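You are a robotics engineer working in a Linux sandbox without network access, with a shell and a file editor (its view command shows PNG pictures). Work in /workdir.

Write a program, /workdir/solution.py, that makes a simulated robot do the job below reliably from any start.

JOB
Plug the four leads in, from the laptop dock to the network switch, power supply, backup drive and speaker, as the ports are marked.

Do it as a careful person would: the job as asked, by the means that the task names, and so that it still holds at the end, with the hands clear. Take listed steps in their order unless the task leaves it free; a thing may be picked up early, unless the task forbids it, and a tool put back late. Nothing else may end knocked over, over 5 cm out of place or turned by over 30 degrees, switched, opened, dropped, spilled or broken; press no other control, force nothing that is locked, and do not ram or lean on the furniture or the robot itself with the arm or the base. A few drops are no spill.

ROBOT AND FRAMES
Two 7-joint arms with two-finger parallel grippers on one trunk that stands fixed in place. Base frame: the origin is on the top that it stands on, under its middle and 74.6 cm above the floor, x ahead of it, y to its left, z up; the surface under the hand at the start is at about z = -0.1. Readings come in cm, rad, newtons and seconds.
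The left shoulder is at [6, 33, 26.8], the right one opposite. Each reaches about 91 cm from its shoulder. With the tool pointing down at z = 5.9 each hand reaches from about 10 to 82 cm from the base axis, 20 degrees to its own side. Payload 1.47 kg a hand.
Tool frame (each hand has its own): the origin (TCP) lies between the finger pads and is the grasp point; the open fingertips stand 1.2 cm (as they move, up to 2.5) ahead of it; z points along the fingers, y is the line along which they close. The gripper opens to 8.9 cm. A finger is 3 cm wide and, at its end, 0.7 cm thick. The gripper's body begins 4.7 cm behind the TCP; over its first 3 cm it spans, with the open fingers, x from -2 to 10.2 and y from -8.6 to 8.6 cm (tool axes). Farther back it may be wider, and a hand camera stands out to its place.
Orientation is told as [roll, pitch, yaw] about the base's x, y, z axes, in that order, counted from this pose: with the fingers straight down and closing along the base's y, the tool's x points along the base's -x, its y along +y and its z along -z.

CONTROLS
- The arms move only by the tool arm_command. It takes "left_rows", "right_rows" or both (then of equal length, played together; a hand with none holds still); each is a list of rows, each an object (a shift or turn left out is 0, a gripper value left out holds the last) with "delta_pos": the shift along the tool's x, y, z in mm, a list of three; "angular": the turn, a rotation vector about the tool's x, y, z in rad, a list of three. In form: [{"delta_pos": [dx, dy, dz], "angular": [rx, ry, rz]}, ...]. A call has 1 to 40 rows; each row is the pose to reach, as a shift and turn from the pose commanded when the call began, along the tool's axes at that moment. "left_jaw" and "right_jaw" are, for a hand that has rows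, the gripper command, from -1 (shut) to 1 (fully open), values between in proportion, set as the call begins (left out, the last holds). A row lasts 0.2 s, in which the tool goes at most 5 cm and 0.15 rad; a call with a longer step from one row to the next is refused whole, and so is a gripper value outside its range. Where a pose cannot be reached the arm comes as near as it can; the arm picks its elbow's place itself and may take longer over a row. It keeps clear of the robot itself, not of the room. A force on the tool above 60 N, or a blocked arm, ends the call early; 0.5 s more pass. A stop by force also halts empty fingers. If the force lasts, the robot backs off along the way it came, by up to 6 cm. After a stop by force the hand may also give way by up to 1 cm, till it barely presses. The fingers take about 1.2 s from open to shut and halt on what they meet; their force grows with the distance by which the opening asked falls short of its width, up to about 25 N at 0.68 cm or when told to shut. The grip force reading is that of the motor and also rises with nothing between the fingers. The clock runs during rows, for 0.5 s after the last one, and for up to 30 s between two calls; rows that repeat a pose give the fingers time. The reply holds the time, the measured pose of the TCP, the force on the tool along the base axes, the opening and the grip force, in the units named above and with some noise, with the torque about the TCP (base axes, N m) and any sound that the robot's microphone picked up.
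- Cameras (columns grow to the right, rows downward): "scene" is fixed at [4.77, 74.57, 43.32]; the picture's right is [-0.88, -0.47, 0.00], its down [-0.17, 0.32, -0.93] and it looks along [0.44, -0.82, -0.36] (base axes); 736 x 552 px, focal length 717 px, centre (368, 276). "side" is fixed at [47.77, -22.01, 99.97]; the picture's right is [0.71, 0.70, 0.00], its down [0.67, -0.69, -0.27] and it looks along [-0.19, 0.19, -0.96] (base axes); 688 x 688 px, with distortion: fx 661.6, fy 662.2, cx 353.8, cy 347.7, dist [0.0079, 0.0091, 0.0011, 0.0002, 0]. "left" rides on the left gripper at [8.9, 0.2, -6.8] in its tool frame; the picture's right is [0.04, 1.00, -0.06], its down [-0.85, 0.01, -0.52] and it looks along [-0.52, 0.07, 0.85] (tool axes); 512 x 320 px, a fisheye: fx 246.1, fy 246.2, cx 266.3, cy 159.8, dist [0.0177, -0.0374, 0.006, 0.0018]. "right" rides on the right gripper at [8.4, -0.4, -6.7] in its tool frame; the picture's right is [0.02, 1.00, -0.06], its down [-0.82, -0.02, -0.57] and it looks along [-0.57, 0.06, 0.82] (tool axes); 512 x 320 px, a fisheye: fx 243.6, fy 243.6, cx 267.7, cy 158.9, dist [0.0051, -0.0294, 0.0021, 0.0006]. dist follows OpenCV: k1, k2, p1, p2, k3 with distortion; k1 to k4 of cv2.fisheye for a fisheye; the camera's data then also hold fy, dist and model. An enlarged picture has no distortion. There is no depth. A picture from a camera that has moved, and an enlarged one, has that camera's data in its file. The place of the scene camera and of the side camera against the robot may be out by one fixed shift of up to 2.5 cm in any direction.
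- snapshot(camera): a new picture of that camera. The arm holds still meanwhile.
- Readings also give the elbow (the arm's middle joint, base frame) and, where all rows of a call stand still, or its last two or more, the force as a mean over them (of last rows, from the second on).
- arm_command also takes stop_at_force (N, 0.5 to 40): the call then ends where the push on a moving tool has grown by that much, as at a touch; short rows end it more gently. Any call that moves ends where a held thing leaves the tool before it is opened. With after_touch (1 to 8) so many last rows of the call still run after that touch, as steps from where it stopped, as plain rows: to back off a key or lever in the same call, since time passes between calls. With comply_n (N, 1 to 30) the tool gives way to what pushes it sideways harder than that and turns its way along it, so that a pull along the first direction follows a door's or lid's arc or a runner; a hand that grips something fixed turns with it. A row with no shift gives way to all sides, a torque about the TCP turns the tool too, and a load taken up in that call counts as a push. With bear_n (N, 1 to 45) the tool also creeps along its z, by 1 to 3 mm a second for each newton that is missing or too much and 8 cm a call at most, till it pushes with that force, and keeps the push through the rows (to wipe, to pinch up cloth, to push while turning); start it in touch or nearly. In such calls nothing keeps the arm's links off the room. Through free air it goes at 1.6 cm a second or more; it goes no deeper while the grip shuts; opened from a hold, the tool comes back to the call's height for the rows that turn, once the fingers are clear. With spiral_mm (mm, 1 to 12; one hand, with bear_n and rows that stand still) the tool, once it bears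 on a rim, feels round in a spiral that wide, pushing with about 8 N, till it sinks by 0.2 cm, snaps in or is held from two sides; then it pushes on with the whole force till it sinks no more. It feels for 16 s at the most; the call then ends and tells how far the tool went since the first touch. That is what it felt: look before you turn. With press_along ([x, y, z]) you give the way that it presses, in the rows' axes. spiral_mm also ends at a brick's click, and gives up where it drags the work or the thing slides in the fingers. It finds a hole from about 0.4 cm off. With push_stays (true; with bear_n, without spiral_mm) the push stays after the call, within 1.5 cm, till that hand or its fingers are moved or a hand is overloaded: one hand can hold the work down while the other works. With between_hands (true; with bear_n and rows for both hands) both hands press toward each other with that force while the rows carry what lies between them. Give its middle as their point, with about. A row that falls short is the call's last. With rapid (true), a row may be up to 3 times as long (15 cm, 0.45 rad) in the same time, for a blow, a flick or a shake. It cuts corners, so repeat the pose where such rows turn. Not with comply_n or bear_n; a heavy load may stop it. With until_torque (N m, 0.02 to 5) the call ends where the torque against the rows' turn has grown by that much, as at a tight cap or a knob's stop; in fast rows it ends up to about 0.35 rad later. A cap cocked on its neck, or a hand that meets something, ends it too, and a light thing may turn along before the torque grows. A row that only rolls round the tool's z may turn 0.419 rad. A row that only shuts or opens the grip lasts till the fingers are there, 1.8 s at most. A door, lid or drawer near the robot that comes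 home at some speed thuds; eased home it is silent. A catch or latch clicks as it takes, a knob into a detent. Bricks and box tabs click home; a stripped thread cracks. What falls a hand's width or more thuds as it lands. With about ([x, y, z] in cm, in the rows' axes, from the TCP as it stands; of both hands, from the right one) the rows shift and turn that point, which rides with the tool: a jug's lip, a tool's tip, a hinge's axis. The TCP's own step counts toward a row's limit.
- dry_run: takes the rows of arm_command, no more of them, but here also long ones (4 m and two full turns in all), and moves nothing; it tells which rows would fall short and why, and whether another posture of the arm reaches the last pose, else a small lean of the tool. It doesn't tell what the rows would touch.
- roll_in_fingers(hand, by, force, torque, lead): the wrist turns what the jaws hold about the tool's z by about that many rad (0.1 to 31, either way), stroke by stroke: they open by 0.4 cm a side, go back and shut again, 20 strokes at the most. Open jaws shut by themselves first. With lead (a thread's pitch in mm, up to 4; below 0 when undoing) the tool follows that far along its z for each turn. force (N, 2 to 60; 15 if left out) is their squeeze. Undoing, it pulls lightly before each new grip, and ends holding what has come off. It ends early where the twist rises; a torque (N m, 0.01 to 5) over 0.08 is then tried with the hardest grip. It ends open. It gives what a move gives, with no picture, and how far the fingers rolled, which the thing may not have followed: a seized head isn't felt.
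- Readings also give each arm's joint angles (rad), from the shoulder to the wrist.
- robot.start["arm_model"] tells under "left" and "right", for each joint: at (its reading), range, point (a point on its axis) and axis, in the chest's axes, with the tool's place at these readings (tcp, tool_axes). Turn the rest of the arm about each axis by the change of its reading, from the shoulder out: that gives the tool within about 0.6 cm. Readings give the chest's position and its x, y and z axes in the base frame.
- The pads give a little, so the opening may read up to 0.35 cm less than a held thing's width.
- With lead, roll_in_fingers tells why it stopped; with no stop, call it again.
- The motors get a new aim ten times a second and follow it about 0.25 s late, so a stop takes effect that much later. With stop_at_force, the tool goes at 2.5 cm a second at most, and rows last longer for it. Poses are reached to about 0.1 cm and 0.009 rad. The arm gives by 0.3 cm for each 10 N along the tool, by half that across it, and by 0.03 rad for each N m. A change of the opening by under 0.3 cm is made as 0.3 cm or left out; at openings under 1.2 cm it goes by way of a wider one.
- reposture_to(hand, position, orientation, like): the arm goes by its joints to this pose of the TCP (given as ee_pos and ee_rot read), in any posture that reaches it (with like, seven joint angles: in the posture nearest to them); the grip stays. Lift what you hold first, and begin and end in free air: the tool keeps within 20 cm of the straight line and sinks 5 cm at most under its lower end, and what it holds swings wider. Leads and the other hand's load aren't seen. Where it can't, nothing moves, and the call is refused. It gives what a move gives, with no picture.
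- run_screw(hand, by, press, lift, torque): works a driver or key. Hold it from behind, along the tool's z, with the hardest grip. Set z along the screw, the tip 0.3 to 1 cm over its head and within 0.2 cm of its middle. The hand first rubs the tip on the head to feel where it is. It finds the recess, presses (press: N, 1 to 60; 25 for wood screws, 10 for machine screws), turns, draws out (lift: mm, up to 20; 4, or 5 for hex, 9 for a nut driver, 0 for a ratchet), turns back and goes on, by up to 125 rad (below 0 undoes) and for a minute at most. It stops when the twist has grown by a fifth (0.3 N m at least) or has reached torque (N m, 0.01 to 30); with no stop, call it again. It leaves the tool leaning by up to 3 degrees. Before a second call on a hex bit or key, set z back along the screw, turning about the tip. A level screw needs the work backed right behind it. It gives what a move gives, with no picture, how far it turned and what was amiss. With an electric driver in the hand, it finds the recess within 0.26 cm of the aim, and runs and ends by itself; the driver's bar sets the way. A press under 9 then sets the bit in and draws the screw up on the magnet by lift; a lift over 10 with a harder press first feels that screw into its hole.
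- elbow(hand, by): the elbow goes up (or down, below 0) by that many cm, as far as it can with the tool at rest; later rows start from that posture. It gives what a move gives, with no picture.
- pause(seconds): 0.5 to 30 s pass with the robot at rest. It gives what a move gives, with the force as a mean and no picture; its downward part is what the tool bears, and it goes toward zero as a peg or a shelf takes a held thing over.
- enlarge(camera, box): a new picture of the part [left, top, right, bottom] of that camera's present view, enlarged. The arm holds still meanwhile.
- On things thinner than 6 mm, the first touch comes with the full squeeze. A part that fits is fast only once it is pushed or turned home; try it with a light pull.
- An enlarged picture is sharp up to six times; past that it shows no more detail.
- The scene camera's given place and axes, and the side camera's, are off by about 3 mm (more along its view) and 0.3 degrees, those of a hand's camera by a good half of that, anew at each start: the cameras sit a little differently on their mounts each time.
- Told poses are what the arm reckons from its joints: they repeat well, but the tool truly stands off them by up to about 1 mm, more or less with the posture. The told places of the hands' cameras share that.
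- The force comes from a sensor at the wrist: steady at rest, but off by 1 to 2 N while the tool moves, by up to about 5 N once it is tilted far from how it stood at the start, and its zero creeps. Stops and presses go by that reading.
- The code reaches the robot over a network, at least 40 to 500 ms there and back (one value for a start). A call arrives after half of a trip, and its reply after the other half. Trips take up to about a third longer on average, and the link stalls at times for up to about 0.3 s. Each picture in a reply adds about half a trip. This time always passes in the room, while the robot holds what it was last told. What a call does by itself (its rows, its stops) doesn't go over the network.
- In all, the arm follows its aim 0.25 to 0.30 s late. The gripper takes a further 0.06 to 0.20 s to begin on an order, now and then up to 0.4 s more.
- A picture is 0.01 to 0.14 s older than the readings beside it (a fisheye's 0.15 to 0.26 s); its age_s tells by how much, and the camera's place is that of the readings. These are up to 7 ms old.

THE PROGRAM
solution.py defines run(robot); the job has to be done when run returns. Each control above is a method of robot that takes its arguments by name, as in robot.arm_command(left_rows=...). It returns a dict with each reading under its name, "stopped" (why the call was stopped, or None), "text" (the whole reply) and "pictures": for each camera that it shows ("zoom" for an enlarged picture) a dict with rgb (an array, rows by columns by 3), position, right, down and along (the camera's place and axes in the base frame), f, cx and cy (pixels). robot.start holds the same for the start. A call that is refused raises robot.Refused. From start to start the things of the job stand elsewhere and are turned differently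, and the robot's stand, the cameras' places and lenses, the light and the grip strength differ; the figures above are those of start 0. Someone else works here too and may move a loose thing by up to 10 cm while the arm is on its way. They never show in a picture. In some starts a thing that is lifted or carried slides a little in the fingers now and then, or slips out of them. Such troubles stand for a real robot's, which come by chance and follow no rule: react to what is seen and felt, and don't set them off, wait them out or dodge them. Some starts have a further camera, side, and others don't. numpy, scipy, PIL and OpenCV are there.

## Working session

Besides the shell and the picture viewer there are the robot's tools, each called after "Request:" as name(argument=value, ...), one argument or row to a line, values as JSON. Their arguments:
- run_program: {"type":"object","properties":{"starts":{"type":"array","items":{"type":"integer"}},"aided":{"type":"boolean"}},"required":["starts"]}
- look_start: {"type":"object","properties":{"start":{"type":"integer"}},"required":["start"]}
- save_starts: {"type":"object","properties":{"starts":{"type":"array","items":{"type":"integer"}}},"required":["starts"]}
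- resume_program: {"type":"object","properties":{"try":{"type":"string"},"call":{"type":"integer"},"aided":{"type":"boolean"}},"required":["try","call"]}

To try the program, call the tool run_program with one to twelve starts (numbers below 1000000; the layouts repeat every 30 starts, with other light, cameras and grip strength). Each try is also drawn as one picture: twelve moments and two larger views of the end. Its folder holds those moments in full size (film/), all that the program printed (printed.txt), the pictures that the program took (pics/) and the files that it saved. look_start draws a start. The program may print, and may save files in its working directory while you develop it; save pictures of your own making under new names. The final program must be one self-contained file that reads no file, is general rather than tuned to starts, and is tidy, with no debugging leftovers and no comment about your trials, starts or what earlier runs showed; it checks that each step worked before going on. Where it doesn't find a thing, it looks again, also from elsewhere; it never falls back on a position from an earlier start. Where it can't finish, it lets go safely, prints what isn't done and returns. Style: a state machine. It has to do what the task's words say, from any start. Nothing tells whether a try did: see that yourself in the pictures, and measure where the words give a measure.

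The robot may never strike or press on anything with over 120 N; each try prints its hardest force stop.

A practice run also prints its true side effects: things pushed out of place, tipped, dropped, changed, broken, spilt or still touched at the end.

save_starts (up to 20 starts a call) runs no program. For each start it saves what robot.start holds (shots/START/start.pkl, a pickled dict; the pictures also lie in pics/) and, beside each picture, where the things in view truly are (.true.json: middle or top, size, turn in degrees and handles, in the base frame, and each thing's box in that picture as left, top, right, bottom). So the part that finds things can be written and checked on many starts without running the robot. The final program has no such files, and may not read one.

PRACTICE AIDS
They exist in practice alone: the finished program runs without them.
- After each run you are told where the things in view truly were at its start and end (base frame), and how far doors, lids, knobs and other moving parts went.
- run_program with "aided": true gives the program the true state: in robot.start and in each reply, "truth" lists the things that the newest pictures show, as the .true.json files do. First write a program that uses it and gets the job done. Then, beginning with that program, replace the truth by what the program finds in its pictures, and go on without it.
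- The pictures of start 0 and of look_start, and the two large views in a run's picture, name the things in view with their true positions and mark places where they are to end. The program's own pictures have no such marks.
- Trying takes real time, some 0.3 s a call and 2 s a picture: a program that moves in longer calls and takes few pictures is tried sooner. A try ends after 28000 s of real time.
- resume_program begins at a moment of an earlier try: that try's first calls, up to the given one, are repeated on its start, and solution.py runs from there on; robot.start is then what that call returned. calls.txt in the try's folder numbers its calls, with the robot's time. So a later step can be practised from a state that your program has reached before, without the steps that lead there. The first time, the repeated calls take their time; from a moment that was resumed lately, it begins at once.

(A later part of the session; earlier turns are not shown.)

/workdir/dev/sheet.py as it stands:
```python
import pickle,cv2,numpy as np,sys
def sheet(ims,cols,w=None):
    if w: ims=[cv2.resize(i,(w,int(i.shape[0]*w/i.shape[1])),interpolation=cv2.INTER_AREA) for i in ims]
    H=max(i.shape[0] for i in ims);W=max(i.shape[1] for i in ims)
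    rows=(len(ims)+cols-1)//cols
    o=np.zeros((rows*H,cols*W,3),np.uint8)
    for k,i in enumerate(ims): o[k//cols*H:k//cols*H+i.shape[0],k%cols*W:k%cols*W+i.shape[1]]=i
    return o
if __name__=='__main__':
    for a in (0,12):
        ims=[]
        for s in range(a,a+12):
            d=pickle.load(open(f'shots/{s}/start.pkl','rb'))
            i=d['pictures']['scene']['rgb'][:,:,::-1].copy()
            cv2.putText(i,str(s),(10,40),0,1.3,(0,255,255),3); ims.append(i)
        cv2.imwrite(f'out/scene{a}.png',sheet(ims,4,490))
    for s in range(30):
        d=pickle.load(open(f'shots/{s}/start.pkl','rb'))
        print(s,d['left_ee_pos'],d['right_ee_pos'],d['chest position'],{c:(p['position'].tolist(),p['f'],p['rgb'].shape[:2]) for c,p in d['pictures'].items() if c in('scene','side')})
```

View /workdir/out/scene0.png

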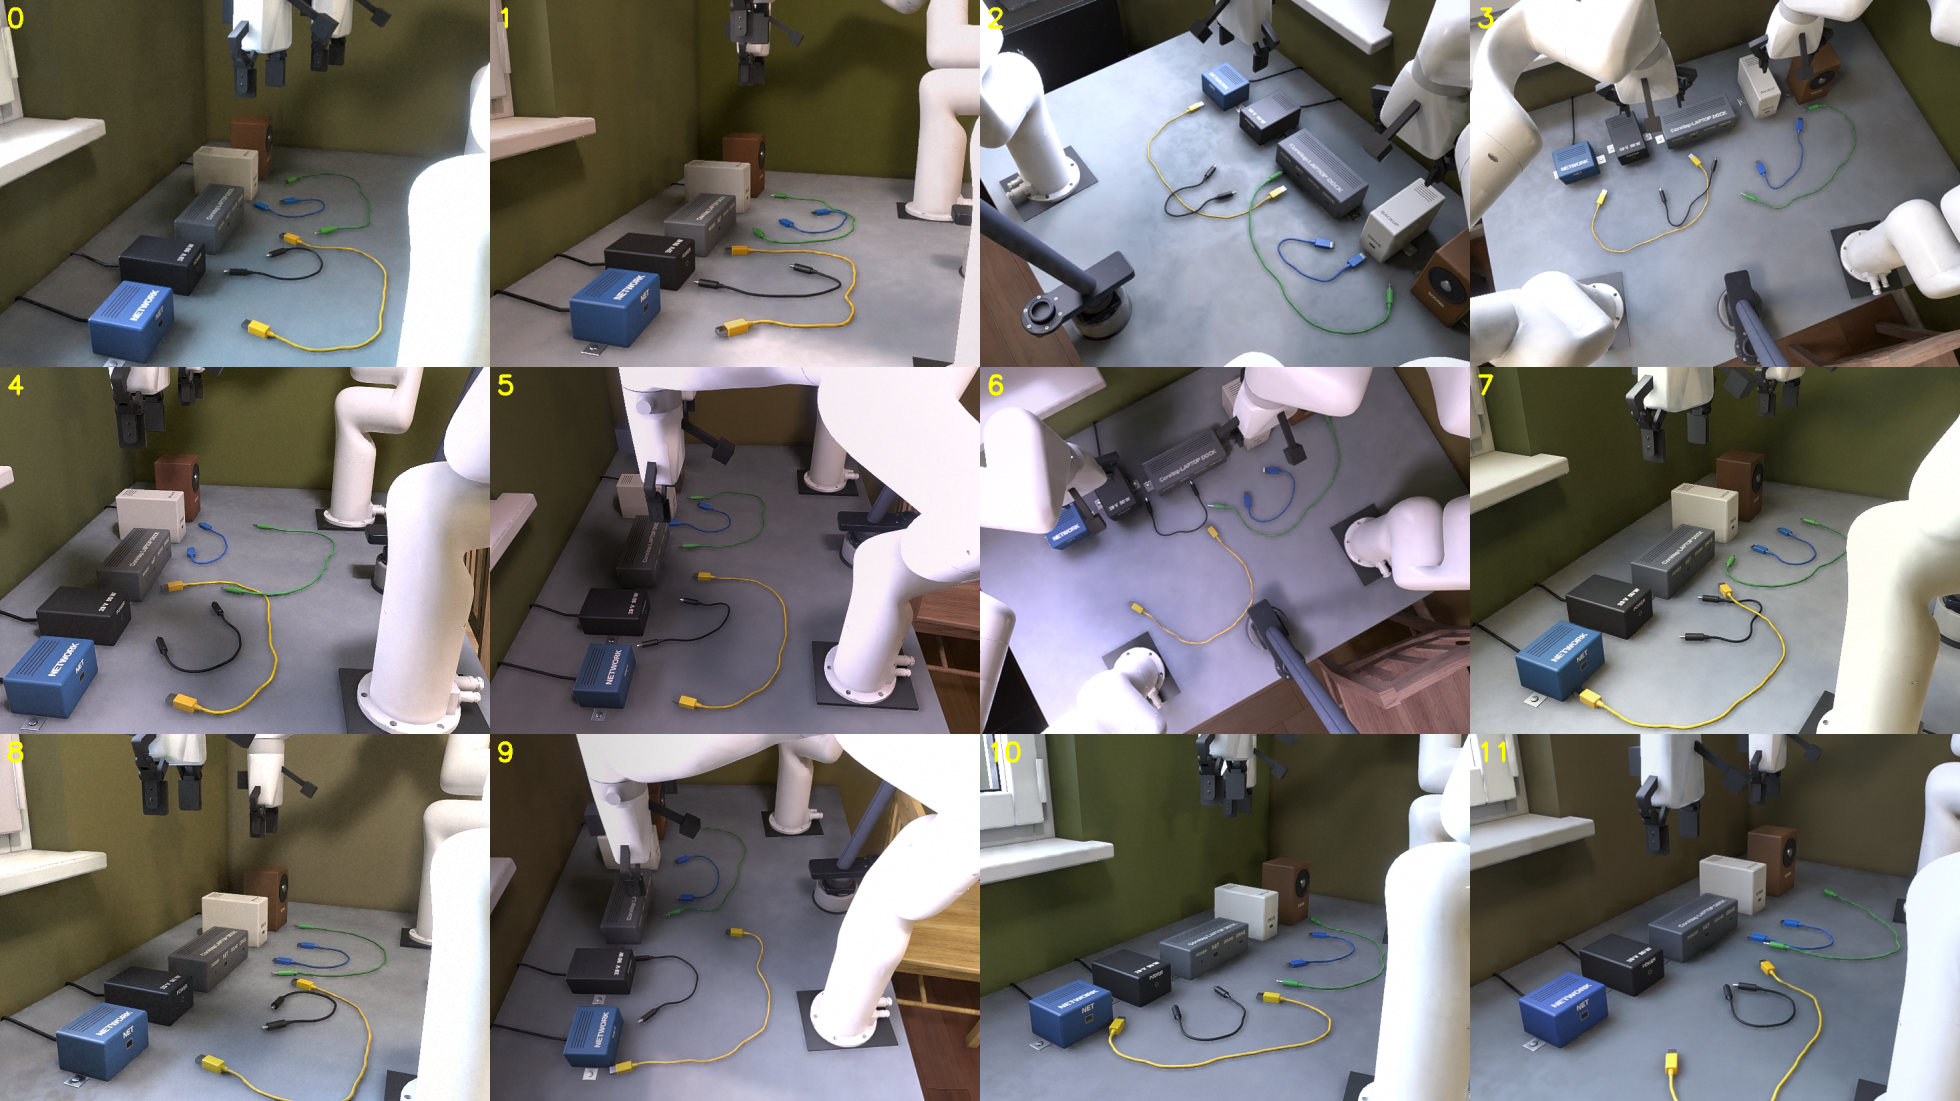

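View /workdir/out/scene12.png

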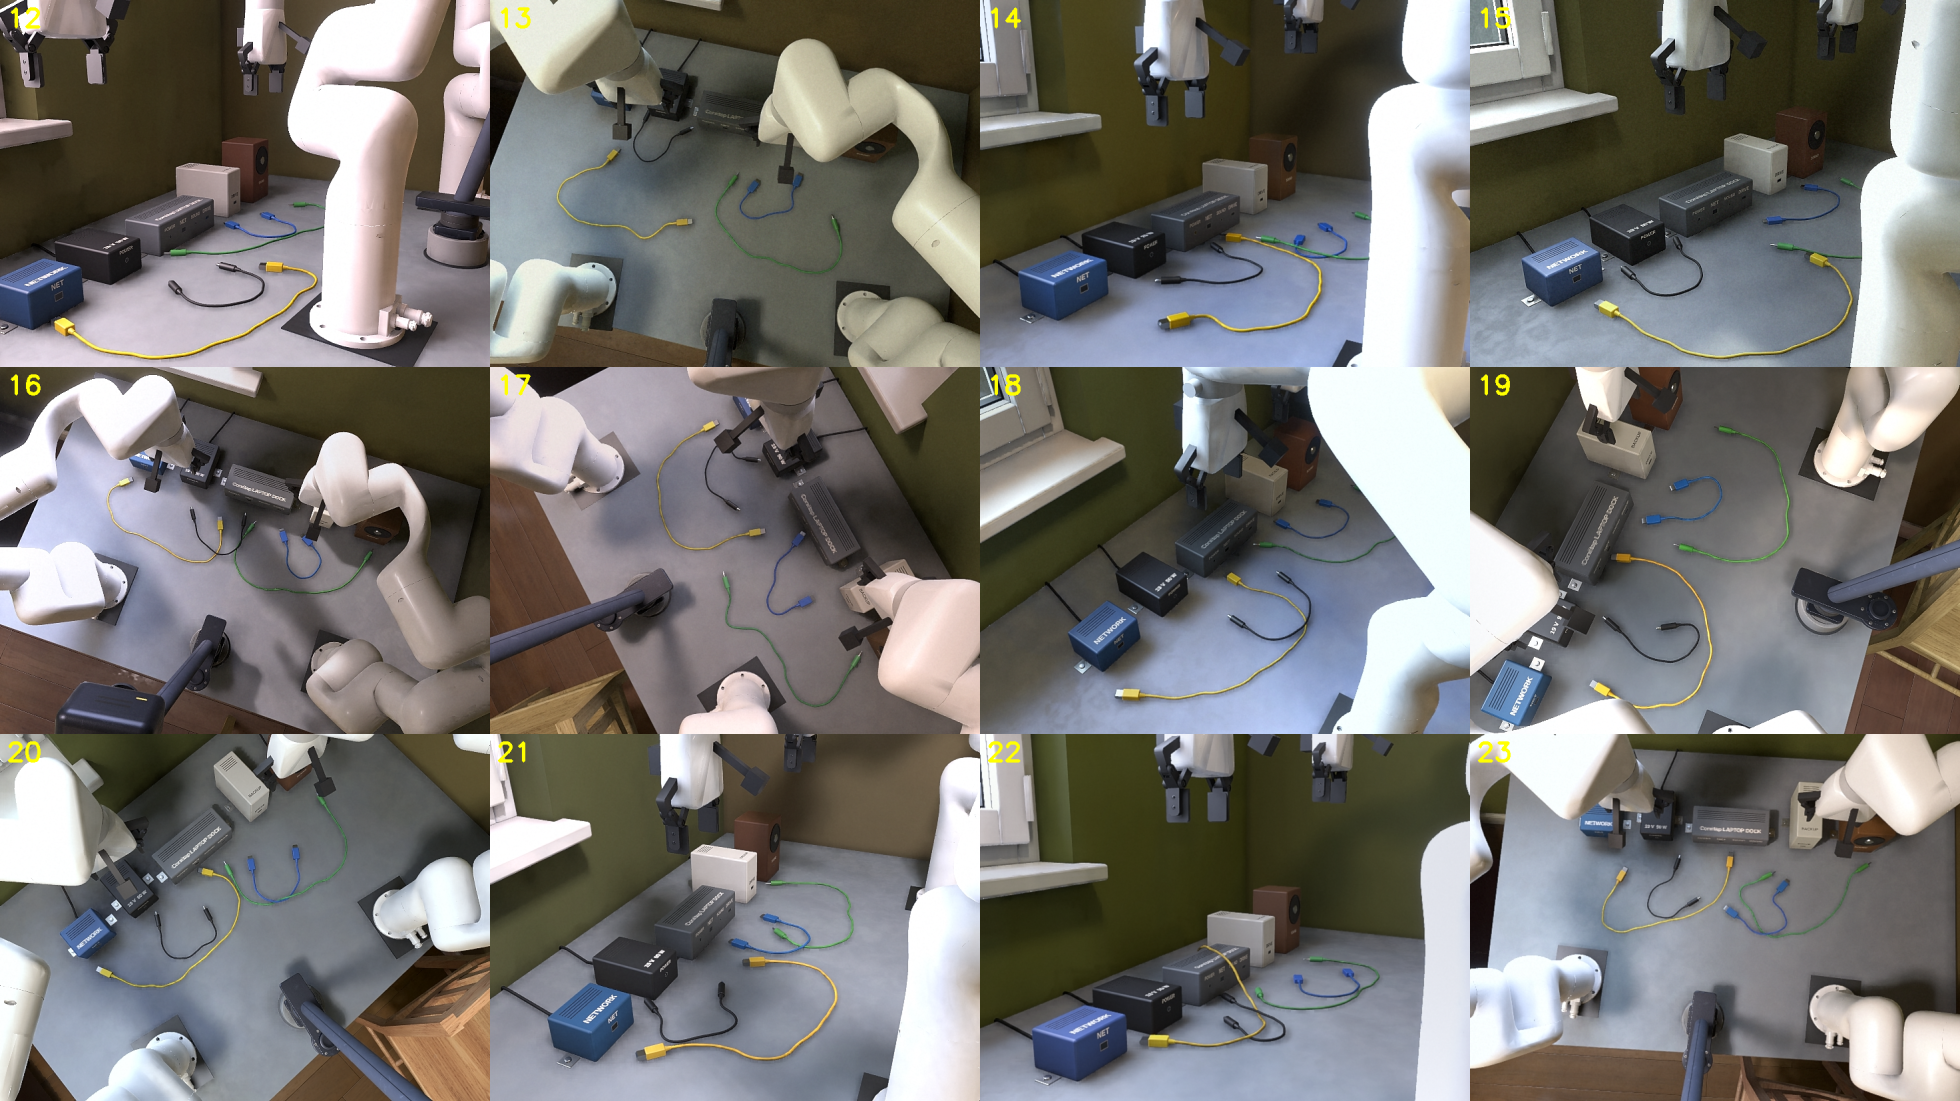

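```bash
cd /workdir; cat > dev/truth.py <<'E'
import json,glob
def truth(s):
    o={}
    for f in glob.glob(f'/workdir/shots/{s}/pics/*.true.json'):
        for t in json.load(open(f))['things']:
            o[(t['name'],tuple(t['centre']))]=t
    return [o[k] for k in sorted(o)]
if __name__=='__main__':
    for s in range(30):
        T=truth(s)
        print(s,' | '.join(f"{t['name'][:1]} {t['centre'][0]:.0f},{t['centre'][1]:.0f},{t['centre'][2]} y{t.get('yaw'):.0f}"+(f" t{t.get('tilt')}" if t.get('tilt')!=90 else '') for t in T if 'plug' in t['name']))
    print({(t['name'],tuple(t.get('size',()))) for s in range(30) for t in truth(s)})
E
python dev/truth.py
```

```text
0 d 44,-18,0.4 y-44 | d 49,-12,0.4 y-109 | n 30,26,0.5 y-94 | n 37,-1,0.5 y-101 | p 37,5,0.5 y-30 | p 40,14,0.5 y-64 | s 32,-7,0.5 y-36 | s 49,-29,0.5 y-17
1 d 30,-25,0.5 y-55 | d 36,-15,0.5 y-136 | n 35,27,0.6 y-47 | n 42,2,0.6 y-73 | p 30,7,0.6 y-108 | p 42,16,0.6 y-93 | s 41,-8,0.6 y-141 | s 42,-35,0.6 y-98
2 d 41,-14,0.2 y-139 | d 44,-21,0.2 y-93 | n 42,0,0.4 y-92 | n 43,32,0.4 y-92 | p 33,6,0.3 y-109 | p 34,13,0.3 y-70 | s 43,-30,0.3 y-50 | s 45,4,0.3 y-91
3 d 34,-13,0.1 y-79 | d 44,-27,0.1 y-111 | n 33,29,0.2 y-119 | n 39,4,0.2 y-59 | p 31,14,0.2 y-83 | p 37,-1,0.2 y-114 t88 | s 26,-8,0.2 y-36 | s 49,-32,0.2 y4
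4 d 41,-25,-0.1 y-137 | d 42,-10,-0.1 y-168 | n 35,35,0.0 y-109 | n 42,5,0.0 y-67 | p 33,12,0.0 y-153 | p 40,23,0.0 y-154 | s 27,-26,0.0 y-107 | s 31,5,0.0 y-107 t87
5 d 40,-18,-0.2 y-115 | d 48,-10,-0.2 y-88 | n 36,41,-0.1 y-101 | n 37,10,-0.1 y-92 | p 39,18,-0.1 y-101 | p 46,29,-0.1 y-71 | s 43,-1,-0.1 y-83 | s 44,-22,-0.1 y-82
6 d 30,-12,0.1 y-113 | d 34,-21,0.1 y-31 | n 20,26,0.3 y-61 | n 28,0,0.3 y-81 | p 40,-1,0.2 y-93 | p 41,11,0.2 y-101 | s 33,-4,0.2 y-33 | s 40,-41,0.2 y-98
7 d 41,-19,-0.3 y-112 | d 42,-8,-0.3 y-99 | n 39,11,-0.1 y-127 t88 | n 41,45,-0.2 y-91 | p 36,26,-0.2 y-59 | p 40,15,-0.2 y-69 | s 39,-28,-0.2 y-97 | s 44,0,-0.2 y-166
8 d 34,-19,-0.2 y-90 | d 36,-8,-0.2 y-93 | n 30,3,0.0 y-109 | n 36,32,0.0 y-105 | p 31,19,-0.1 y-48 | p 32,12,-0.1 y-8 | s 35,-1,-0.1 y-69 | s 38,-33,-0.1 y-87
9 d 37,-2,0.2 y-92 | d 38,-17,0.2 y-64 | n 25,10,0.3 y-99 | n 48,40,0.3 y-79 | p 44,30,0.3 y-51 | p 46,16,0.3 y-88 | s 36,-32,0.3 y-96 | s 40,3,0.3 y-71
10 d 28,-25,-0.4 y-84 | d 29,-7,-0.4 y-48 | n 30,10,-0.2 y-86 | n 49,27,-0.2 y-167 | p 38,10,-0.3 y-124 | p 42,20,-0.3 y-145 | s 28,3,-0.3 y-91 | s 31,-35,-0.3 y-135
11 d 34,-17,-0.3 y-91 | d 38,-8,-0.3 y-92 | n 33,3,-0.1 y-138 | n 37,32,-0.1 y-155 | p 34,11,-0.2 y-83 | p 36,14,-0.2 y-150 | s 30,-38,-0.2 y-125 | s 34,-6,-0.2 y-92
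12 d 40,-1,0.3 y-109 | d 43,9,0.3 y-107 | n 24,23,0.5 y-67 | n 38,56,0.5 y-98 | p 31,28,0.4 y-88 | p 33,38,0.4 y-117 | s 38,-12,0.4 y-48 | s 42,28,0.4 y-49
13 d 36,-4,0.2 y-121 | d 38,-15,0.2 y-109 | n 24,13,0.3 y-168 | n 40,33,0.3 y-123 | p 49,15,0.3 y-148 | p 52,26,0.3 y-106 | s 28,-25,0.3 y-68 | s 37,1,0.3 y-120
14 d 28,-13,0.0 y-133 | d 31,-4,0.0 y-172 | n 35,32,0.1 y-38 | n 42,1,0.1 y-79 | p 43,22,0.1 y-57 | p 43,7,0.1 y-123 | s 24,-24,0.1 y-120 | s 36,-1,0.1 y-95 t88
15 d 41,-4,-0.1 y-43 | d 42,-23,-0.1 y-71 | n 28,5,0.0 y-100 | n 47,35,0.0 y-90 | p 51,14,0.0 y-127 | p 51,27,0.0 y-105 | s 34,4,0.0 y-71 | s 37,-31,0.0 y-113
16 d 36,-9,-0.4 y-55 | d 37,-16,-0.4 y-29 | n 33,9,-0.3 y-66 | n 36,39,-0.3 y-136 | p 34,17,-0.3 y-57 | p 36,3,-0.3 y-81 | s 35,0,-0.3 y-108 | s 38,-34,-0.3 y-106
17 d 31,-22,0.4 y-97 | d 38,-8,0.4 y-71 | n 30,-1,0.6 y-113 | n 35,27,0.6 y-95 | p 29,7,0.5 y-158 | p 39,14,0.5 y-130 | s 17,-8,0.5 y-17 | s 33,-40,0.5 y-66
18 d 37,-21,-0.1 y-81 | d 42,-8,-0.1 y-99 | n 43,13,0.0 y-100 | n 43,45,0.0 y-61 | p 34,7,0.0 y-107 | p 36,22,0.0 y-99 | s 32,-32,0.0 y-99 | s 42,0,0.0 y-63
19 d 37,-14,0.3 y-46 | d 39,-5,0.3 y-60 | n 34,30,0.5 y-97 | n 41,6,0.5 y-72 | p 27,15,0.4 y-59 | p 37,19,0.4 y-108 | s 30,-1,0.4 y-84 | s 33,-31,0.4 y-84
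20 d 33,-20,0.0 y-117 | d 36,-9,0.0 y-112 | n 32,36,0.1 y-57 | n 41,2,0.1 y-46 | p 31,7,0.1 y-94 | p 36,19,0.1 y-109 | s 39,-3,0.1 y-95 | s 42,-34,0.1 y-91
21 d 40,-11,0.1 y-100 | d 42,2,0.1 y-100 | n 37,7,0.3 y-61 | n 42,34,0.3 y-47 | p 39,17,0.2 y-158 | p 48,25,0.2 y-124 | s 36,-5,0.3 y-128 t88 | s 45,-28,0.2 y-61
22 d 32,-21,0.3 y-149 | d 40,-12,0.3 y-154 | n 47,24,0.5 y-65 | n 60,-4,0.5 y-63 | p 41,13,0.5 y-123 t88 | p 46,4,0.4 y-120 | s 42,-27,0.4 y-68 | s 43,-1,0.4 y-147
23 d 28,-4,0.1 y-30 | d 36,-17,0.1 y-124 | n 34,26,0.2 y-112 | n 41,-2,0.2 y-91 | p 29,6,0.2 y-142 | p 39,12,0.2 y-102 | s 38,-12,0.2 y-146 | s 44,-38,0.2 y-141
24 d 30,-17,0.1 y-145 t89 | d 42,-5,0.1 y-92 | n 32,2,0.3 y-52 | n 46,31,0.3 y-137 | p 38,20,0.2 y-101 | p 42,7,0.2 y-120 | s 45,-29,0.2 y-112 | s 46,1,0.2 y-97
25 d 46,-19,0.3 y-83 | d 53,-25,0.3 y-62 | n 19,24,0.5 y-59 | n 37,-10,0.5 y-53 | p 35,21,0.4 y-69 | p 38,8,0.4 y-26 | s 45,-7,0.4 y-87 | s 51,-37,0.4 y-88
26 d 37,4,0.0 y-118 | d 45,-6,0.0 y-89 | n 30,51,0.1 y-119 | n 38,19,0.1 y-118 | p 35,38,0.1 y-95 | p 38,29,0.1 y-82 | s 38,-20,0.1 y-55 | s 40,10,0.1 y-102
27 d 41,-2,0.2 y-22 | d 43,-18,0.2 y-16 | n 33,40,0.3 y-124 | n 42,5,0.3 y-88 | p 36,25,0.3 y-86 | p 42,13,0.3 y-116 | s 35,-5,0.3 y-61 | s 41,-33,0.3 y-100
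28 d 32,-17,0.4 y-72 | d 33,-7,0.4 y-101 | n 26,-2,0.7 y-138 t84 | n 46,26,0.5 y-86 | p 37,8,0.5 y-126 | p 46,19,0.5 y-122 | s 28,4,0.5 y-88 t89 | s 36,-25,0.5 y-84
29 d 32,-4,0.0 y-106 | d 35,8,0.0 y-106 | n 32,-1,0.1 y-125 t88 | n 34,33,0.1 y-87 | p 39,15,0.1 y-114 | p 44,27,0.1 y-114 | s 29,-23,0.1 y-115 | s 42,5,0.1 y-115
{('network plug', (1.5, 1.3, 5.0)), ('sound lead', ()), ('drive plug', (1.7, 1.0, 4.8)), ('power plug', (1.2, 1.2, 4.8)), ('power lead', ()), ('network lead', ()), ('sound plug', (1.2, 1.2, 5.1)), ('drive lead', ())}
```

```bash
cd /workdir; cat > dev/base.py <<'E'
import numpy as np, cv2, pickle, time, os
from scipy.spatial.transform import Rotation as Rot
R0=np.diag([-1.,1.,-1.])
def tool_R(yaw=0,pitch=0,roll=0): return Rot.from_euler('xyz',[roll,pitch,yaw]).as_matrix()@R0
class Bot:
    def __init__(s,robot):
        s.r=robot; s.last=robot.start; s.n=0; s.log=[]
    def pose(s,h):
        r=s.last[h+'_ee_rot']
        return np.array(s.last[h+'_ee_pos'],float),tool_R(r[2],r[1],r[0])
    def call(s,name,**k):
        t=time.time()
        o=getattr(s.r,name)(**k)
        if 'left_ee_pos' in o: s.last=o
        s.dt=time.time()-t
        return o
    def move(s,h,p,R=None,jaw=None,step=3.0,hold=1,**k):
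        p0,Ra=s.pose(h)
        if R is None: R=Ra
        d=Ra.T@(np.array(p,float)-p0); w=Rot.from_matrix(Ra.T@R).as_rotvec()
        n=int(max(1,np.ceil(np.linalg.norm(d)/step),np.ceil(np.linalg.norm(w)/0.12)))
        rows=[{'delta_pos':(d*10*min(i,n)/n).tolist(),'angular':(w*min(i,n)/n).tolist()} for i in range(1,n+1+hold)]
        a={h+'_rows':rows}
        if jaw is not None: a[h+'_jaw']=jaw
        return s.call('arm_command',**a,**k)
    def snap(s,c,tag=''):
        o=s.call('snapshot',camera=c); p=o['pictures'][c]; s.keep(p,c,tag); return p
    def zoom(s,c,box,tag=''):
        o=s.call('enlarge',camera=c,box=box); p=o['pictures']['zoom']; s.keep(p,c,tag); return p
    def keep(s,p,c,tag):
        q=dict(p); q['cam']=c; q['tag']=tag
        if c in('left','right'): q['tool']=s.pose(c)
        s.log.append(q)
    def save(s): pickle.dump(s.log,open('log.pkl','wb'))
E
cat dev/base.py > solution.py; cat >> solution.py <<'E'
def run(robot):
    b=Bot(robot)
    print(os.getcwd())
    o=b.move('right',[35,-25,25],tool_R())
    print(o['text'],list(o.keys()),list(o['pictures']),b.dt)
    for y in (30,16,0):
        o=b.move('left',[42,y,8],tool_R(0,-0.25))
        print(o['text'],b.dt)
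        p=b.snap('left'); print(b.dt,b.last['clock'])
        p=b.zoom('left',[180,100,360,240]); print({k:(v if k!='rgb' else v.shape) for k,v in p.items()},b.dt,b.last['clock'],b.last['text'])
    p=b.zoom('left',[0,0,512,320]); print({k:(v if k!='rgb' else v.shape) for k,v in p.items()},b.dt)
    p=b.zoom('left',[230,130,290,190]); print({k:(v if k!='rgb' else v.shape) for k,v in p.items()},b.dt)
    p=b.zoom('left',[130,130,400,190]); print({k:(v if k!='rgb' else v.shape) for k,v in p.items()},b.dt)
    b.move('left',[35,25,25],tool_R())
    for y in (-17,-30):
        o=b.move('right',[46,y,8],tool_R(0,-0.25))
        p=b.snap('right')
        p=b.zoom('right',[180,100,360,240])
    b.save()
E
```

```text
(no output)
```

Request:
run_program(
  starts=[0],
  aided=true,
)

```text
start 0: the program ran to its end; ended at 17 s after 20 calls; force stops 0; side effects: none; picture: runs/004_start0/film.png
truly, at the start (base frame, cm): network lead middle [21.2, 10.4, 0.1]; network plug middle [36.7, -0.7, 0.5], turned -101.0 degrees; network plug middle [30.3, 26.1, 0.5], turned -94.0 degrees; power lead middle [31.8, 7.1, 0.1]; power plug middle [36.8, 5.3, 0.5], turned -30.0 degrees; power plug middle [39.8, 14.4, 0.5], turned -64.0 degrees; drive lead middle [39.8, -15.7, 0.1]; drive plug middle [48.6, -11.9, 0.4], turned -109.0 degrees; drive plug middle [44.2, -17.6, 0.4], turned -44.0 degrees; sound lead middle [33.9, -28.4, 0.1]; sound plug middle [32.0, -7.1, 0.5], turned -36.0 degrees; sound plug middle [49.1, -29.4, 0.5], turned -17.0 degrees
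truly, at the end (base frame, cm): network lead middle [21.2, 10.4, 0.1]; network plug middle [36.7, -0.7, 0.5], turned -101.0 degrees; network plug middle [30.3, 26.1, 0.5], turned -94.0 degrees; power lead middle [31.8, 7.1, 0.1]; power plug middle [36.8, 5.3, 0.5], turned -30.0 degrees; power plug middle [39.8, 14.4, 0.5], turned -64.0 degrees; drive lead middle [39.8, -15.7, 0.1]; drive plug middle [48.6, -11.9, 0.4], turned -109.0 degrees; drive plug middle [44.2, -17.6, 0.4], turned -44.0 degrees; sound lead middle [33.9, -28.4, 0.1]; sound plug middle [32.0, -7.1, 0.5], turned -36.0 degrees; sound plug middle [49.1, -29.4, 0.5], turned -17.0 degrees
e: [-0.04, 0.05, 0.0]
left_opening: 8.9
left_grasp_force: 0.0
left_joint angles: [0.866, 0.208, -0.087, 2.316, -0.356, 0.466, -2.054]
left_elbow: [13.6, 24.8, 54.42]
right_ee_pos: [35.02, -24.98, 24.98]
right_ee_rot: [0.0, 0.0, 0.0]
right_wrist_force: [0.0, 0.0, 0.5]
right_wrist_torque: [0.0, -0.01, -0.01]
right_opening: 8.9
right_grasp_force: 0.0
right_joint angles: [0.881, -0.7, -0.494, 2.506, -0.323, 1.286, -2.557]
right_elbow: [-1.8, -46.4, 52.21]
left joints allow a turn about the tool's z of: [1.047, -6.109]
chest position: [0.0, 0.01, 26.8]
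chest axes: [[1.0, -0.0001, 0.0], [0.0001, 1.0, 0.0], [0.0, 0.0, 1.0]] 0.887836217880249
0.41980862617492676 8.9
{'position': array([31.77,  0.23, 12.34]), 'right': array([-0.0547,  0.9976,  0.0444]), 'down': array([0.6958, 0.0061, 0.7182]), 'along': array([ 0.7161,  0.0702, -0.6945]), 'f': 644.6, 'cx': 244.2, 'cy': 225.3, 'age_s': 0.158, 'rgb': (512, 512, 3)} 0.4210243225097656 8.9 clock: 8.9
left_ee_pos: [42.01, -0.05, 7.93]
left_ee_rot: [0.0, -0.25, 0.0]
left_wrist_force: [0.2, 0.2, 0.3]
left_wrist_torque: [-0.04, 0.05, 0.0]
left_opening: 8.9
left_grasp_force: 0.0
left_joint angles: [0.866, 0.208, -0.087, 2.316, -0.356, 0.466, -2.054]
left_elbow: [13.6, 24.8, 54.42]
right_ee_pos: [35.02, -24.98, 24.98]
right_ee_rot: [0.0, 0.0, 0.0]
right_wrist_force: [0.0, 0.0, 0.5]
right_wrist_torque: [0.0, -0.01, -0.01]
right_opening: 8.9
right_grasp_force: 0.0
right_joint angles: [0.881, -0.7, -0.494, 2.506, -0.323, 1.286, -2.557]
right_elbow: [-1.8, -46.4, 52.21]
left joints allow a turn about the tool's z of: [1.047, -6.109]
chest position: [0.0, 0.01, 26.8]
chest axes: [[1.0, -0.0001, 0.0], [0.0001, 1.0, 0.0], [0.0, 0.0, 1.0]]
{'position': array([31.77,  0.24, 12.34]), 'right': array([-0.0547,  0.9976,  0.0444]), 'down': array([0.6958, 0.0062, 0.7182]), 'along': array([ 0.7161,  0.0702, -0.6945]), 'f': 119.4, 'cx': 255.8, 'cy': 255.8, 'age_s': 0.181, 'rgb': (512, 512, 3)} 0.39798831939697266
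{'position': array([31.77,  0.24, 12.34]), 'right': array([-0.0548,  0.9976,  0.0443]), 'down': array([0.6958, 0.0063, 0.7183]), 'along': array([ 0.7161,  0.0701, -0.6944]), 'f': 1910.0, 'cx': 306.0, 'cy': 254.3, 'age_s': 0.182, 'rgb': (512, 512, 3)} 0.3727550506591797
{'position': array([31.77,  0.25, 12.34]), 'right': array([-0.0548,  0.9976,  0.0442]), 'down': array([0.6958, 0.0064, 0.7183]), 'along': array([ 0.7161,  0.0701, -0.6945]), 'f': 417.6, 'cx': 258.9, 'cy': 255.5, 'age_s': 0.182, 'rgb': (512, 512, 3)} 0.4276461601257324
```

```bash
cd /workdir; ls runs/004_start0 runs/004_start0/pics; head -40 runs/004_start0/printed.txt; cat runs/004_start0/calls.txt | cut -c1-200; cat > dev/show.py <<'E'
import sys,pickle,cv2,numpy as np
sys.path.insert(0,'/workdir/dev')
from sheet import sheet
run=sys.argv[1]; L=pickle.load(open(f'/workdir/runs/{run}/log.pkl','rb'))
idx=eval(sys.argv[2]); cols=int(sys.argv[3]); w=int(sys.argv[4]) if len(sys.argv)>4 else None
g=float(sys.argv[5]) if len(sys.argv)>5 else 1
ims=[]
for k in idx:
    i=L[k]['rgb'][:,:,::-1].copy(); i=(255*(i/255.)**g).astype(np.uint8); cv2.putText(i,f"{k} {L[k]['tag']}",(5,22),0,0.7,(0,255,255),2); ims.append(i)
cv2.imwrite('/workdir/out/show.png',sheet(ims,cols,w))
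E
python dev/show.py 004_start0 "[1,3,5,6,7,10,12,4,11]" 3
```

```text
runs/004_start0:
calls.txt
film
film.png
log.pkl
pics
printed.txt
solution.py

runs/004_start0/pics:
000_left.json
000_left.png
000_right.json
000_right.png
000_scene.json
000_scene.png
000_side.json
000_side.png
003_left.json
003_left.png
004_zoom.json
004_zoom.png
007_left.json
007_left.png
008_zoom.json
008_zoom.png
010_left.json
010_left.png
011_zoom.json
011_zoom.png
012_zoom.json
012_zoom.png
013_zoom.json
013_zoom.png
014_zoom.json
014_zoom.png
018_right.json
018_right.png
019_zoom.json
019_zoom.png
021_right.json
021_right.png
022_zoom.json
022_zoom.png
/workdir/runs/004_start0
clock: 1.8
left_ee_pos: [37.3, 11.89, 31.9]
left_ee_rot: [0.0, 0.0, 0.0]
left_wrist_force: [0.0, 0.0, 0.0]
left_wrist_torque: [0.0, 0.0, 0.01]
left_opening: 8.9
left_grasp_force: 0.0
left_joint angles: [0.833, -0.353, -0.199, 2.124, -0.07, 1.363, -2.484]
left_elbow: [3.2, 37.6, 56.1]
right_ee_pos: [35.02, -24.98, 24.99]
right_ee_rot: [0.002, 0.0, 0.0]
right_wrist_force: [0.1, 0.0, 0.4]
right_wrist_torque: [-0.01, 0.01, 0.0]
right_opening: 8.9
right_grasp_force: 0.0
right_joint angles: [0.881, -0.702, -0.494, 2.508, -0.323, 1.286, -2.557]
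right_elbow: [-1.8, -46.4, 52.21]
right joints allow a turn about the tool's z of: [6.283, -1.571]
chest position: [0.0, 0.01, 26.8]
chest axes: [[1.0, 0.0, 0.0], [0.0, 1.0, 0.0], [0.0, 0.0, 1.0]] ['stopped', 'text', 'clock', 'left_ee_pos', 'left_ee_rot', 'left_wrist_force', 'left_wrist_torque', 'left_opening', 'left_grasp_force', 'left_joint angles', 'left_elbow', 'right_ee_pos', 'right_ee_rot', 'right_wrist_force', 'right_wrist_torque', 'right_opening', 'right_grasp_force', 'right_joint angles', 'right_elbow', "right joints allow a turn about the tool's z of", 'chest position', 'chest axes', 'truth', 'pictures'] [] 0.9403181076049805
clock: 4.8
left_ee_pos: [41.97, 30.09, 7.95]
left_ee_rot: [-0.002, -0.248, -0.001]
left_wrist_force: [-0.3, 0.3, -0.1]
left_wrist_torque: [-0.07, -0.05, -0.02]
left_opening: 8.9
left_grasp_force: 0.0
left_joint angles: [0.56, -0.209, -0.555, 2.824, -0.417, 0.271, -2.751]
left_elbow: [6.0, 36.3, 56.39]
right_ee_pos: [35.03, -24.96, 24.98]
right_ee_rot: [0.0, 0.0, 0.0]
right_wrist_force: [0.0, 0.0, 0.5]
right_wrist_torque: [-0.01, -0.01, 0.0]
right_opening: 8.9
right_grasp_force: 0.0
right_joint angles: [0.881, -0.7, -0.494, 2.506, -0.323, 1.286, -2.555]
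right_elbow: [-1.8, -46.4, 52.21]
left joints allow a turn about the tool's z of: [0.873, -6.283]
chest position: [0.0, 0.01, 26.8]
1 1.8 s arm_command
2 4.8 s arm_command
3 4.8 s snapshot
4 4.9 s enlarge
5 6.8 s arm_command
6 6.8 s snapshot
7 6.9 s enlarge
8 8.9 s arm_command
9 9.0 s snapshot
10 9.1 s enlarge
11 9.2 s enlarge
12 9.3 s enlarge
13 9.4 s enlarge
14 12.4 s arm_command
15 14.8 s arm_command
16 14.9 s snapshot
17 15.0 s enlarge
18 16.8 s arm_command
19 16.9 s snapshot
20 17.0 s enlarge
```

View /workdir/out/show.png

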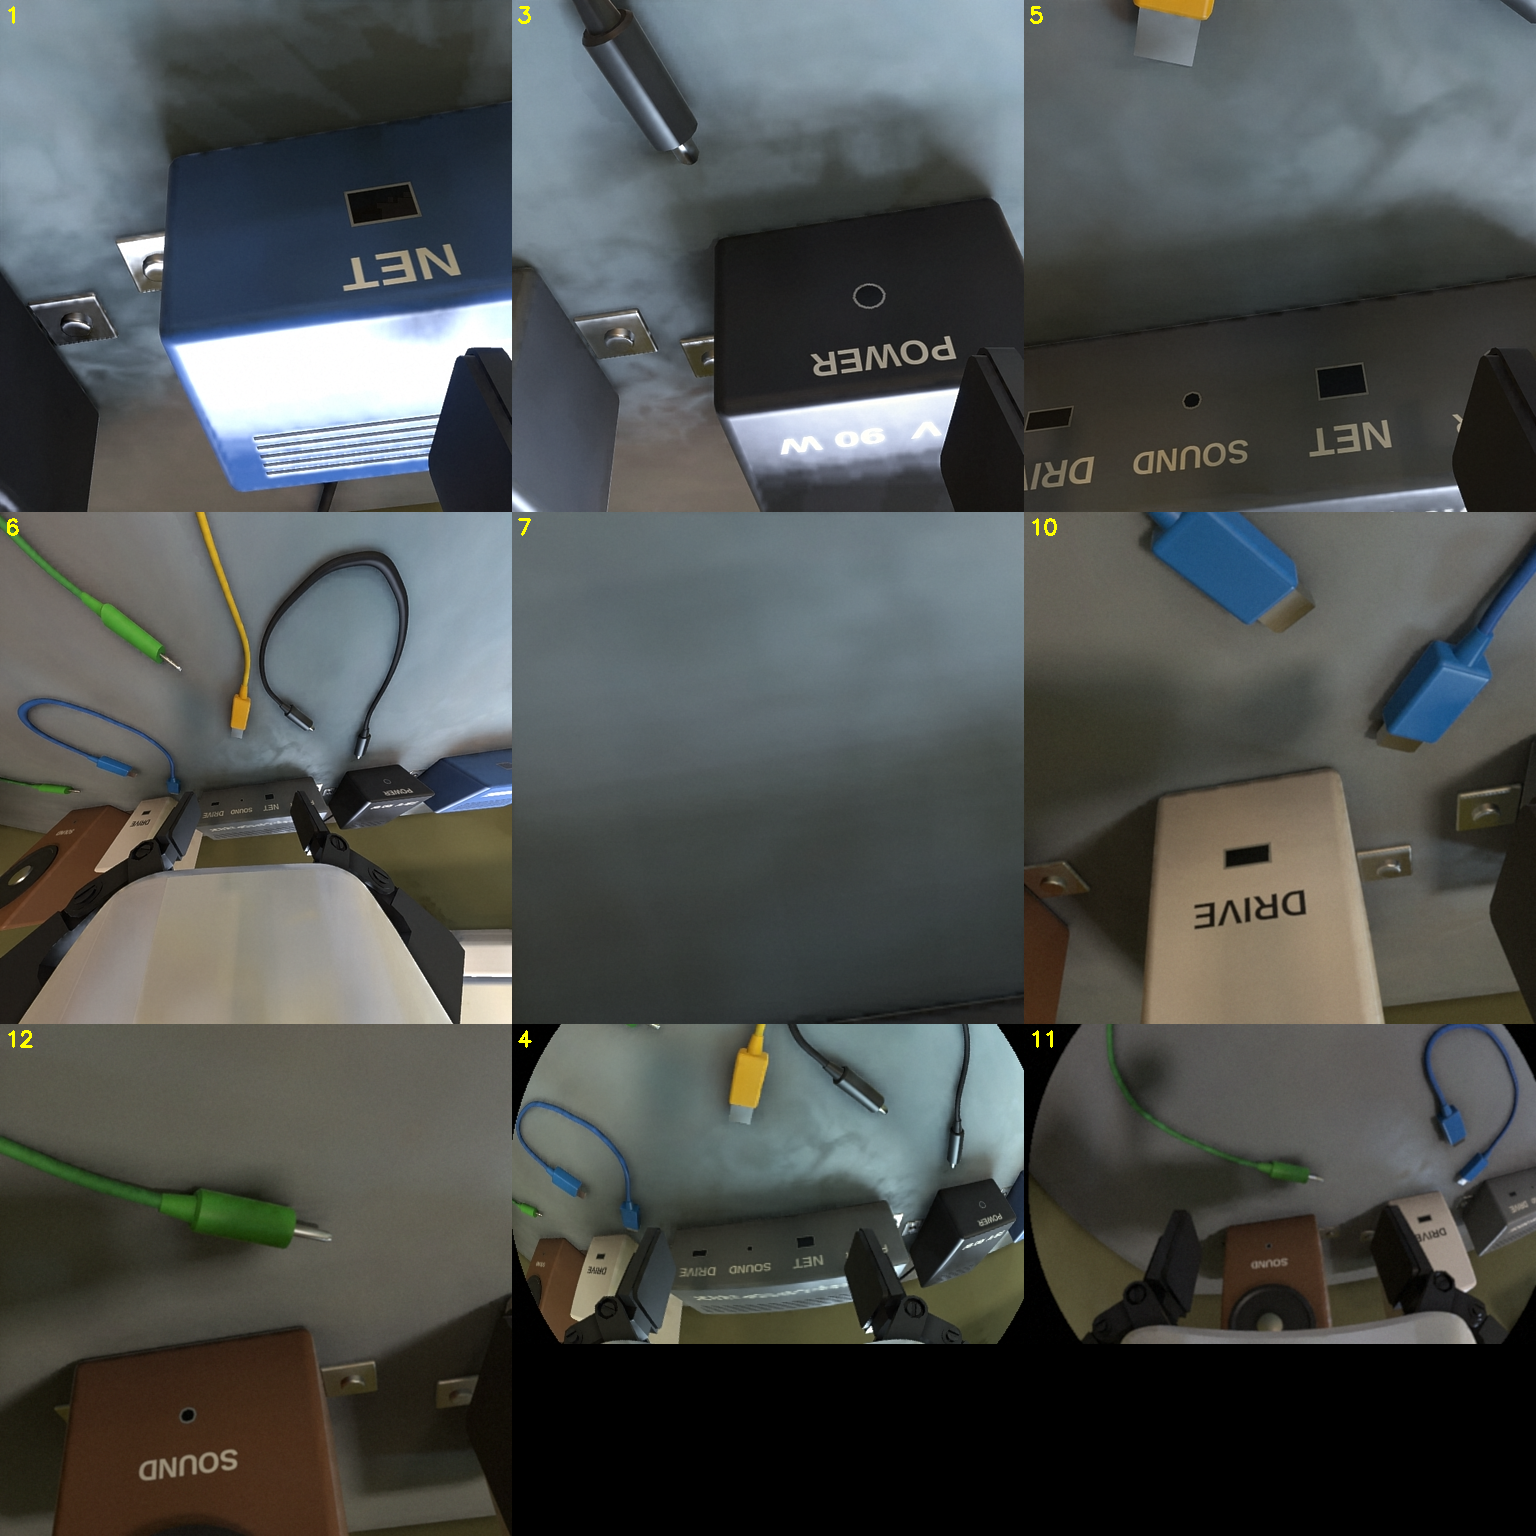

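```bash
cd /workdir; df -h . | tail -1; cat runs/004_start0/pics/011_zoom.json; echo; python -c "import torch" ; python -c "import matplotlib; print('mpl')"; python -c "import mujoco"; python --version; fc-list 2>/dev/null | head
cat >> dev/base.py <<'E'
def cam_R(p): return np.array([p['right'],p['down'],p['along']],float)
def project(p,X):
    c=(np.asarray(X,float)-p['position'])@cam_R(p).T
    u=c[...,:2]/c[...,2:]
    if p.get('model')=='fisheye':
        r=np.linalg.norm(c[...,:2],axis=-1,keepdims=True)+1e-12; t=np.arctan2(r,c[...,2:]); k=p['dist']
        u=c[...,:2]/r*t*(1+k[0]*t**2+k[1]*t**4+k[2]*t**6+k[3]*t**8)
    return u*p['f']+[p['cx'],p['cy']]
def ray(p,uv):
    uv=np.asarray(uv,float)
    d=np.concatenate([(uv-[p['cx'],p['cy']])/p['f'],np.ones(uv.shape[:-1]+(1,))],-1)@cam_R(p)
    return d/np.linalg.norm(d,axis=-1,keepdims=True)
def onz(p,uv,z):
    d=ray(p,uv); return p['position']+d*((z-p['position'][2])/d[...,2:])
def live_cam(b,h):
    st=b.r.start; p=st['pictures'][h]; r=st[h+'_ee_rot']; Ra=tool_R(r[2],r[1],r[0]); p1,R=b.pose(h)
    q={k:v for k,v in p.items() if k!='rgb'}; D=R@Ra.T
    q['position']=p1+D@(p['position']-np.array(st[h+'_ee_pos']))
    for k in('right','down','along'): q[k]=D@p[k]
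    return q
def look(b,h,X,half,tag=''):
    u=project(live_cam(b,h),X); u=np.clip(u,half,[512-half,320-half])
    return b.zoom(h,[int(u[0]-half),int(u[1]-half),int(u[0]+half),int(u[1]+half)],tag)
E
cat > dev/t1.py <<'E'
import sys; sys.path.insert(0,'/workdir/dev')
from base import *
L=pickle.load(open('/workdir/runs/004_start0/log.pkl','rb'))
np.set_printoptions(precision=2,suppress=True)
def face(k,a,b,pts):
    p=L[k]; A,B=onz(p,[a,b],-0.1); t=(B-A)/np.linalg.norm(B-A); n=np.array([t[1],-t[0],0])
    d=ray(p,pts); X=p['position']+d*((A-p['position'])@n/(d@n))[:,None]
    print(k,A,B,'len',np.linalg.norm(B-A),'yaw',np.degrees(np.arctan2(n[1],n[0]))); print(X)
face(1,(172,157),(511,99),[(382,204),(165,342)])
face(3,(716-512,239),(992-512,196),[(869-512,296),(720-512,418)])
face(5,(0,342),(511,278),[(24,418),(167,400),(317,381),(450,492)])
face(10,(133,285),(314,256),[(223,343)])
face(12,(75,1362-1024),(312,1326-1024),[(188,1415-1024)])
E
python dev/t1.py
```

```text
/dev/vda        252G  1.6G   80G   2% /
{"position": [31.77, 0.23, 12.34], "right": [-0.0547, 0.9976, 0.0444], "down": [0.6958, 0.0061, 0.7182], "along": [0.7161, 0.0702, -0.6945], "f": 644.6, "cx": 244.2, "cy": 225.3, "age_s": 0.158}
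Python 3.13.15
1 [42.16 29.62 -0.1 ] [40.25 37.64 -0.1 ] len 8.247377813500302 yaw 13.406642745332826
[[41.07 34.18  2.66]
 [42.14 29.68  5.37]]
3 [45.27 16.29 -0.1 ] [43.49 23.78 -0.1 ] len 7.701147188221137 yaw 13.353703277219488
[[44.37 20.07  2.64]
 [45.25 16.37  5.41]]
5 [50.23 -6.33 -0.1 ] [46.89  9.97 -0.1 ] len 16.645696029448242 yaw 11.594664734876178
[[49.95 -4.95  2.79]
 [49.07 -0.67  2.75]
 [48.18  3.68  2.7 ]
 [47.6   6.51  6.19]]
10 [ 53.71 -20.16  -0.1 ] [ 52.32 -14.18  -0.1 ] len 6.139621935582647 yaw 13.091017666359425
[[ 53.03 -17.21   2.61]]
12 [ 57.22 -35.59  -0.1 ] [ 55.2  -26.85  -0.1 ] len 8.973933862567426 yaw 13.03123340557431
[[ 56.23 -31.31   2.68]]Traceback (most recent call last):
  File "<string>", line 1, in <module>
    import torch
ModuleNotFoundError: No module named 'torch'
Traceback (most recent call last):
  File "<string>", line 1, in <module>
    import matplotlib; print('mpl')
    ^^^^^^^^^^^^^^^^^
ModuleNotFoundError: No module named 'matplotlib'
```

```bash
cd /workdir; cat dev/base.py > solution.py; cat >> solution.py <<'E'
def brief(o,h): return {k[len(h)+1:]:o[k] for k in o if k.startswith(h+'_') and k[len(h)+1:] in('ee_pos','ee_rot','wrist_force','opening','grasp_force')},o['stopped'],o['clock']
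def run(robot):
    b=Bot(robot)
    yaw=np.radians(13.1); n=np.array([np.cos(yaw),np.sin(yaw),0]); t=np.array([-n[1],n[0],0]); Z=np.array([0,0,1.])
    ports=[('sw',41.07,34.18),('su',44.37,20.07),('dP',47.2,8.0),('dN',48.18,3.68),('dS',49.07,-.67),('dD',49.95,-4.95),('dr',53.03,-17.21),('sp',56.23,-31.31)]
    b.move('right',[35,-35,25],tool_R())
    for k,(nm,x,y) in enumerate(ports):
        h='left' if k<6 else 'right'
        if k==6: b.move('left',[35,35,25],tool_R())
        P=np.array([x,y,2.7])
        for off in (-7*n+2.5*Z-2*t,-4*n+8*Z+2*t):
            b.move(h,P+off,tool_R(yaw,-0.15),hold=3)
            look(b,h,P+0.7*Z,50,nm)
            look(b,h,P+0.7*Z,130,nm)
    for nm,x,y,a in (('d',44.2,-17.6,46),('s',32,-7.1,54),('n',36.7,-.7,-11),('p',36.8,5.3,60)):
        a=np.radians(a); P=np.array([x,y,.5])
        for yw,pt,dist in ((a,0.65,15),(a-1.57 if a>0 else a+1.57,-0.2,15),(a,0,16)):
            R=tool_R(yw,pt); c=R@np.array([8.4,-.4,-6.7]); v=R@np.array([-.64,0,.77])
            p,_=b.pose('right'); b.move('right',[p[0],p[1],10])
            q=P-v*dist-c
            b.move('right',[q[0],q[1],10],R)
            o=b.move('right',q,R,hold=3); print(brief(o,'right'))
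            look(b,'right',P,60,nm)
    b.move('right',[30,-25,12],tool_R())
    b.move('left',[38,20,12],tool_R(),jaw=-0.7,hold=5)
    b.move('left',[36,20,3.5],tool_R())
    o=b.move('left',[36,20,1.5],tool_R(),step=0.1,stop_at_force=3); print(o['text'])
    o=b.call('pause',seconds=1); print(brief(o,'left'))
    o=b.call('arm_command',left_rows=[{}]); print(brief(o,'left'))
    o=b.move('right',[36,-2,6],tool_R(1.57,-0.45)); print(brief(o,'right'))
    look(b,'right',[36,20,3],50,'g');look(b,'right',[36,20,8],120,'g')
    for c in('scene',):
        u=project(robot.start['pictures'][c],[36,20,8]); b.zoom(c,[int(u[0]-130),int(u[1]-130),int(u[0]+130),int(u[1]+130)])
    b.move('left',[36,20,8],tool_R())
    for yw in (0.5,2.07):
        b.move('left',[36,15,20],tool_R(yw))
        c='scene';u=project(robot.start['pictures'][c],[36,15,25]); b.zoom(c,[int(u[0]-130),int(u[1]-130),int(u[0]+130),int(u[1]+130)])
    for j in (-0.3,):
        o=b.move('left',[36,15,20],jaw=j,hold=6); print(brief(o,'left'))
        b.zoom(c,[int(u[0]-130),int(u[1]-130),int(u[0]+130),int(u[1]+130)])
    b.save()
E
```

```text
(no output)
```

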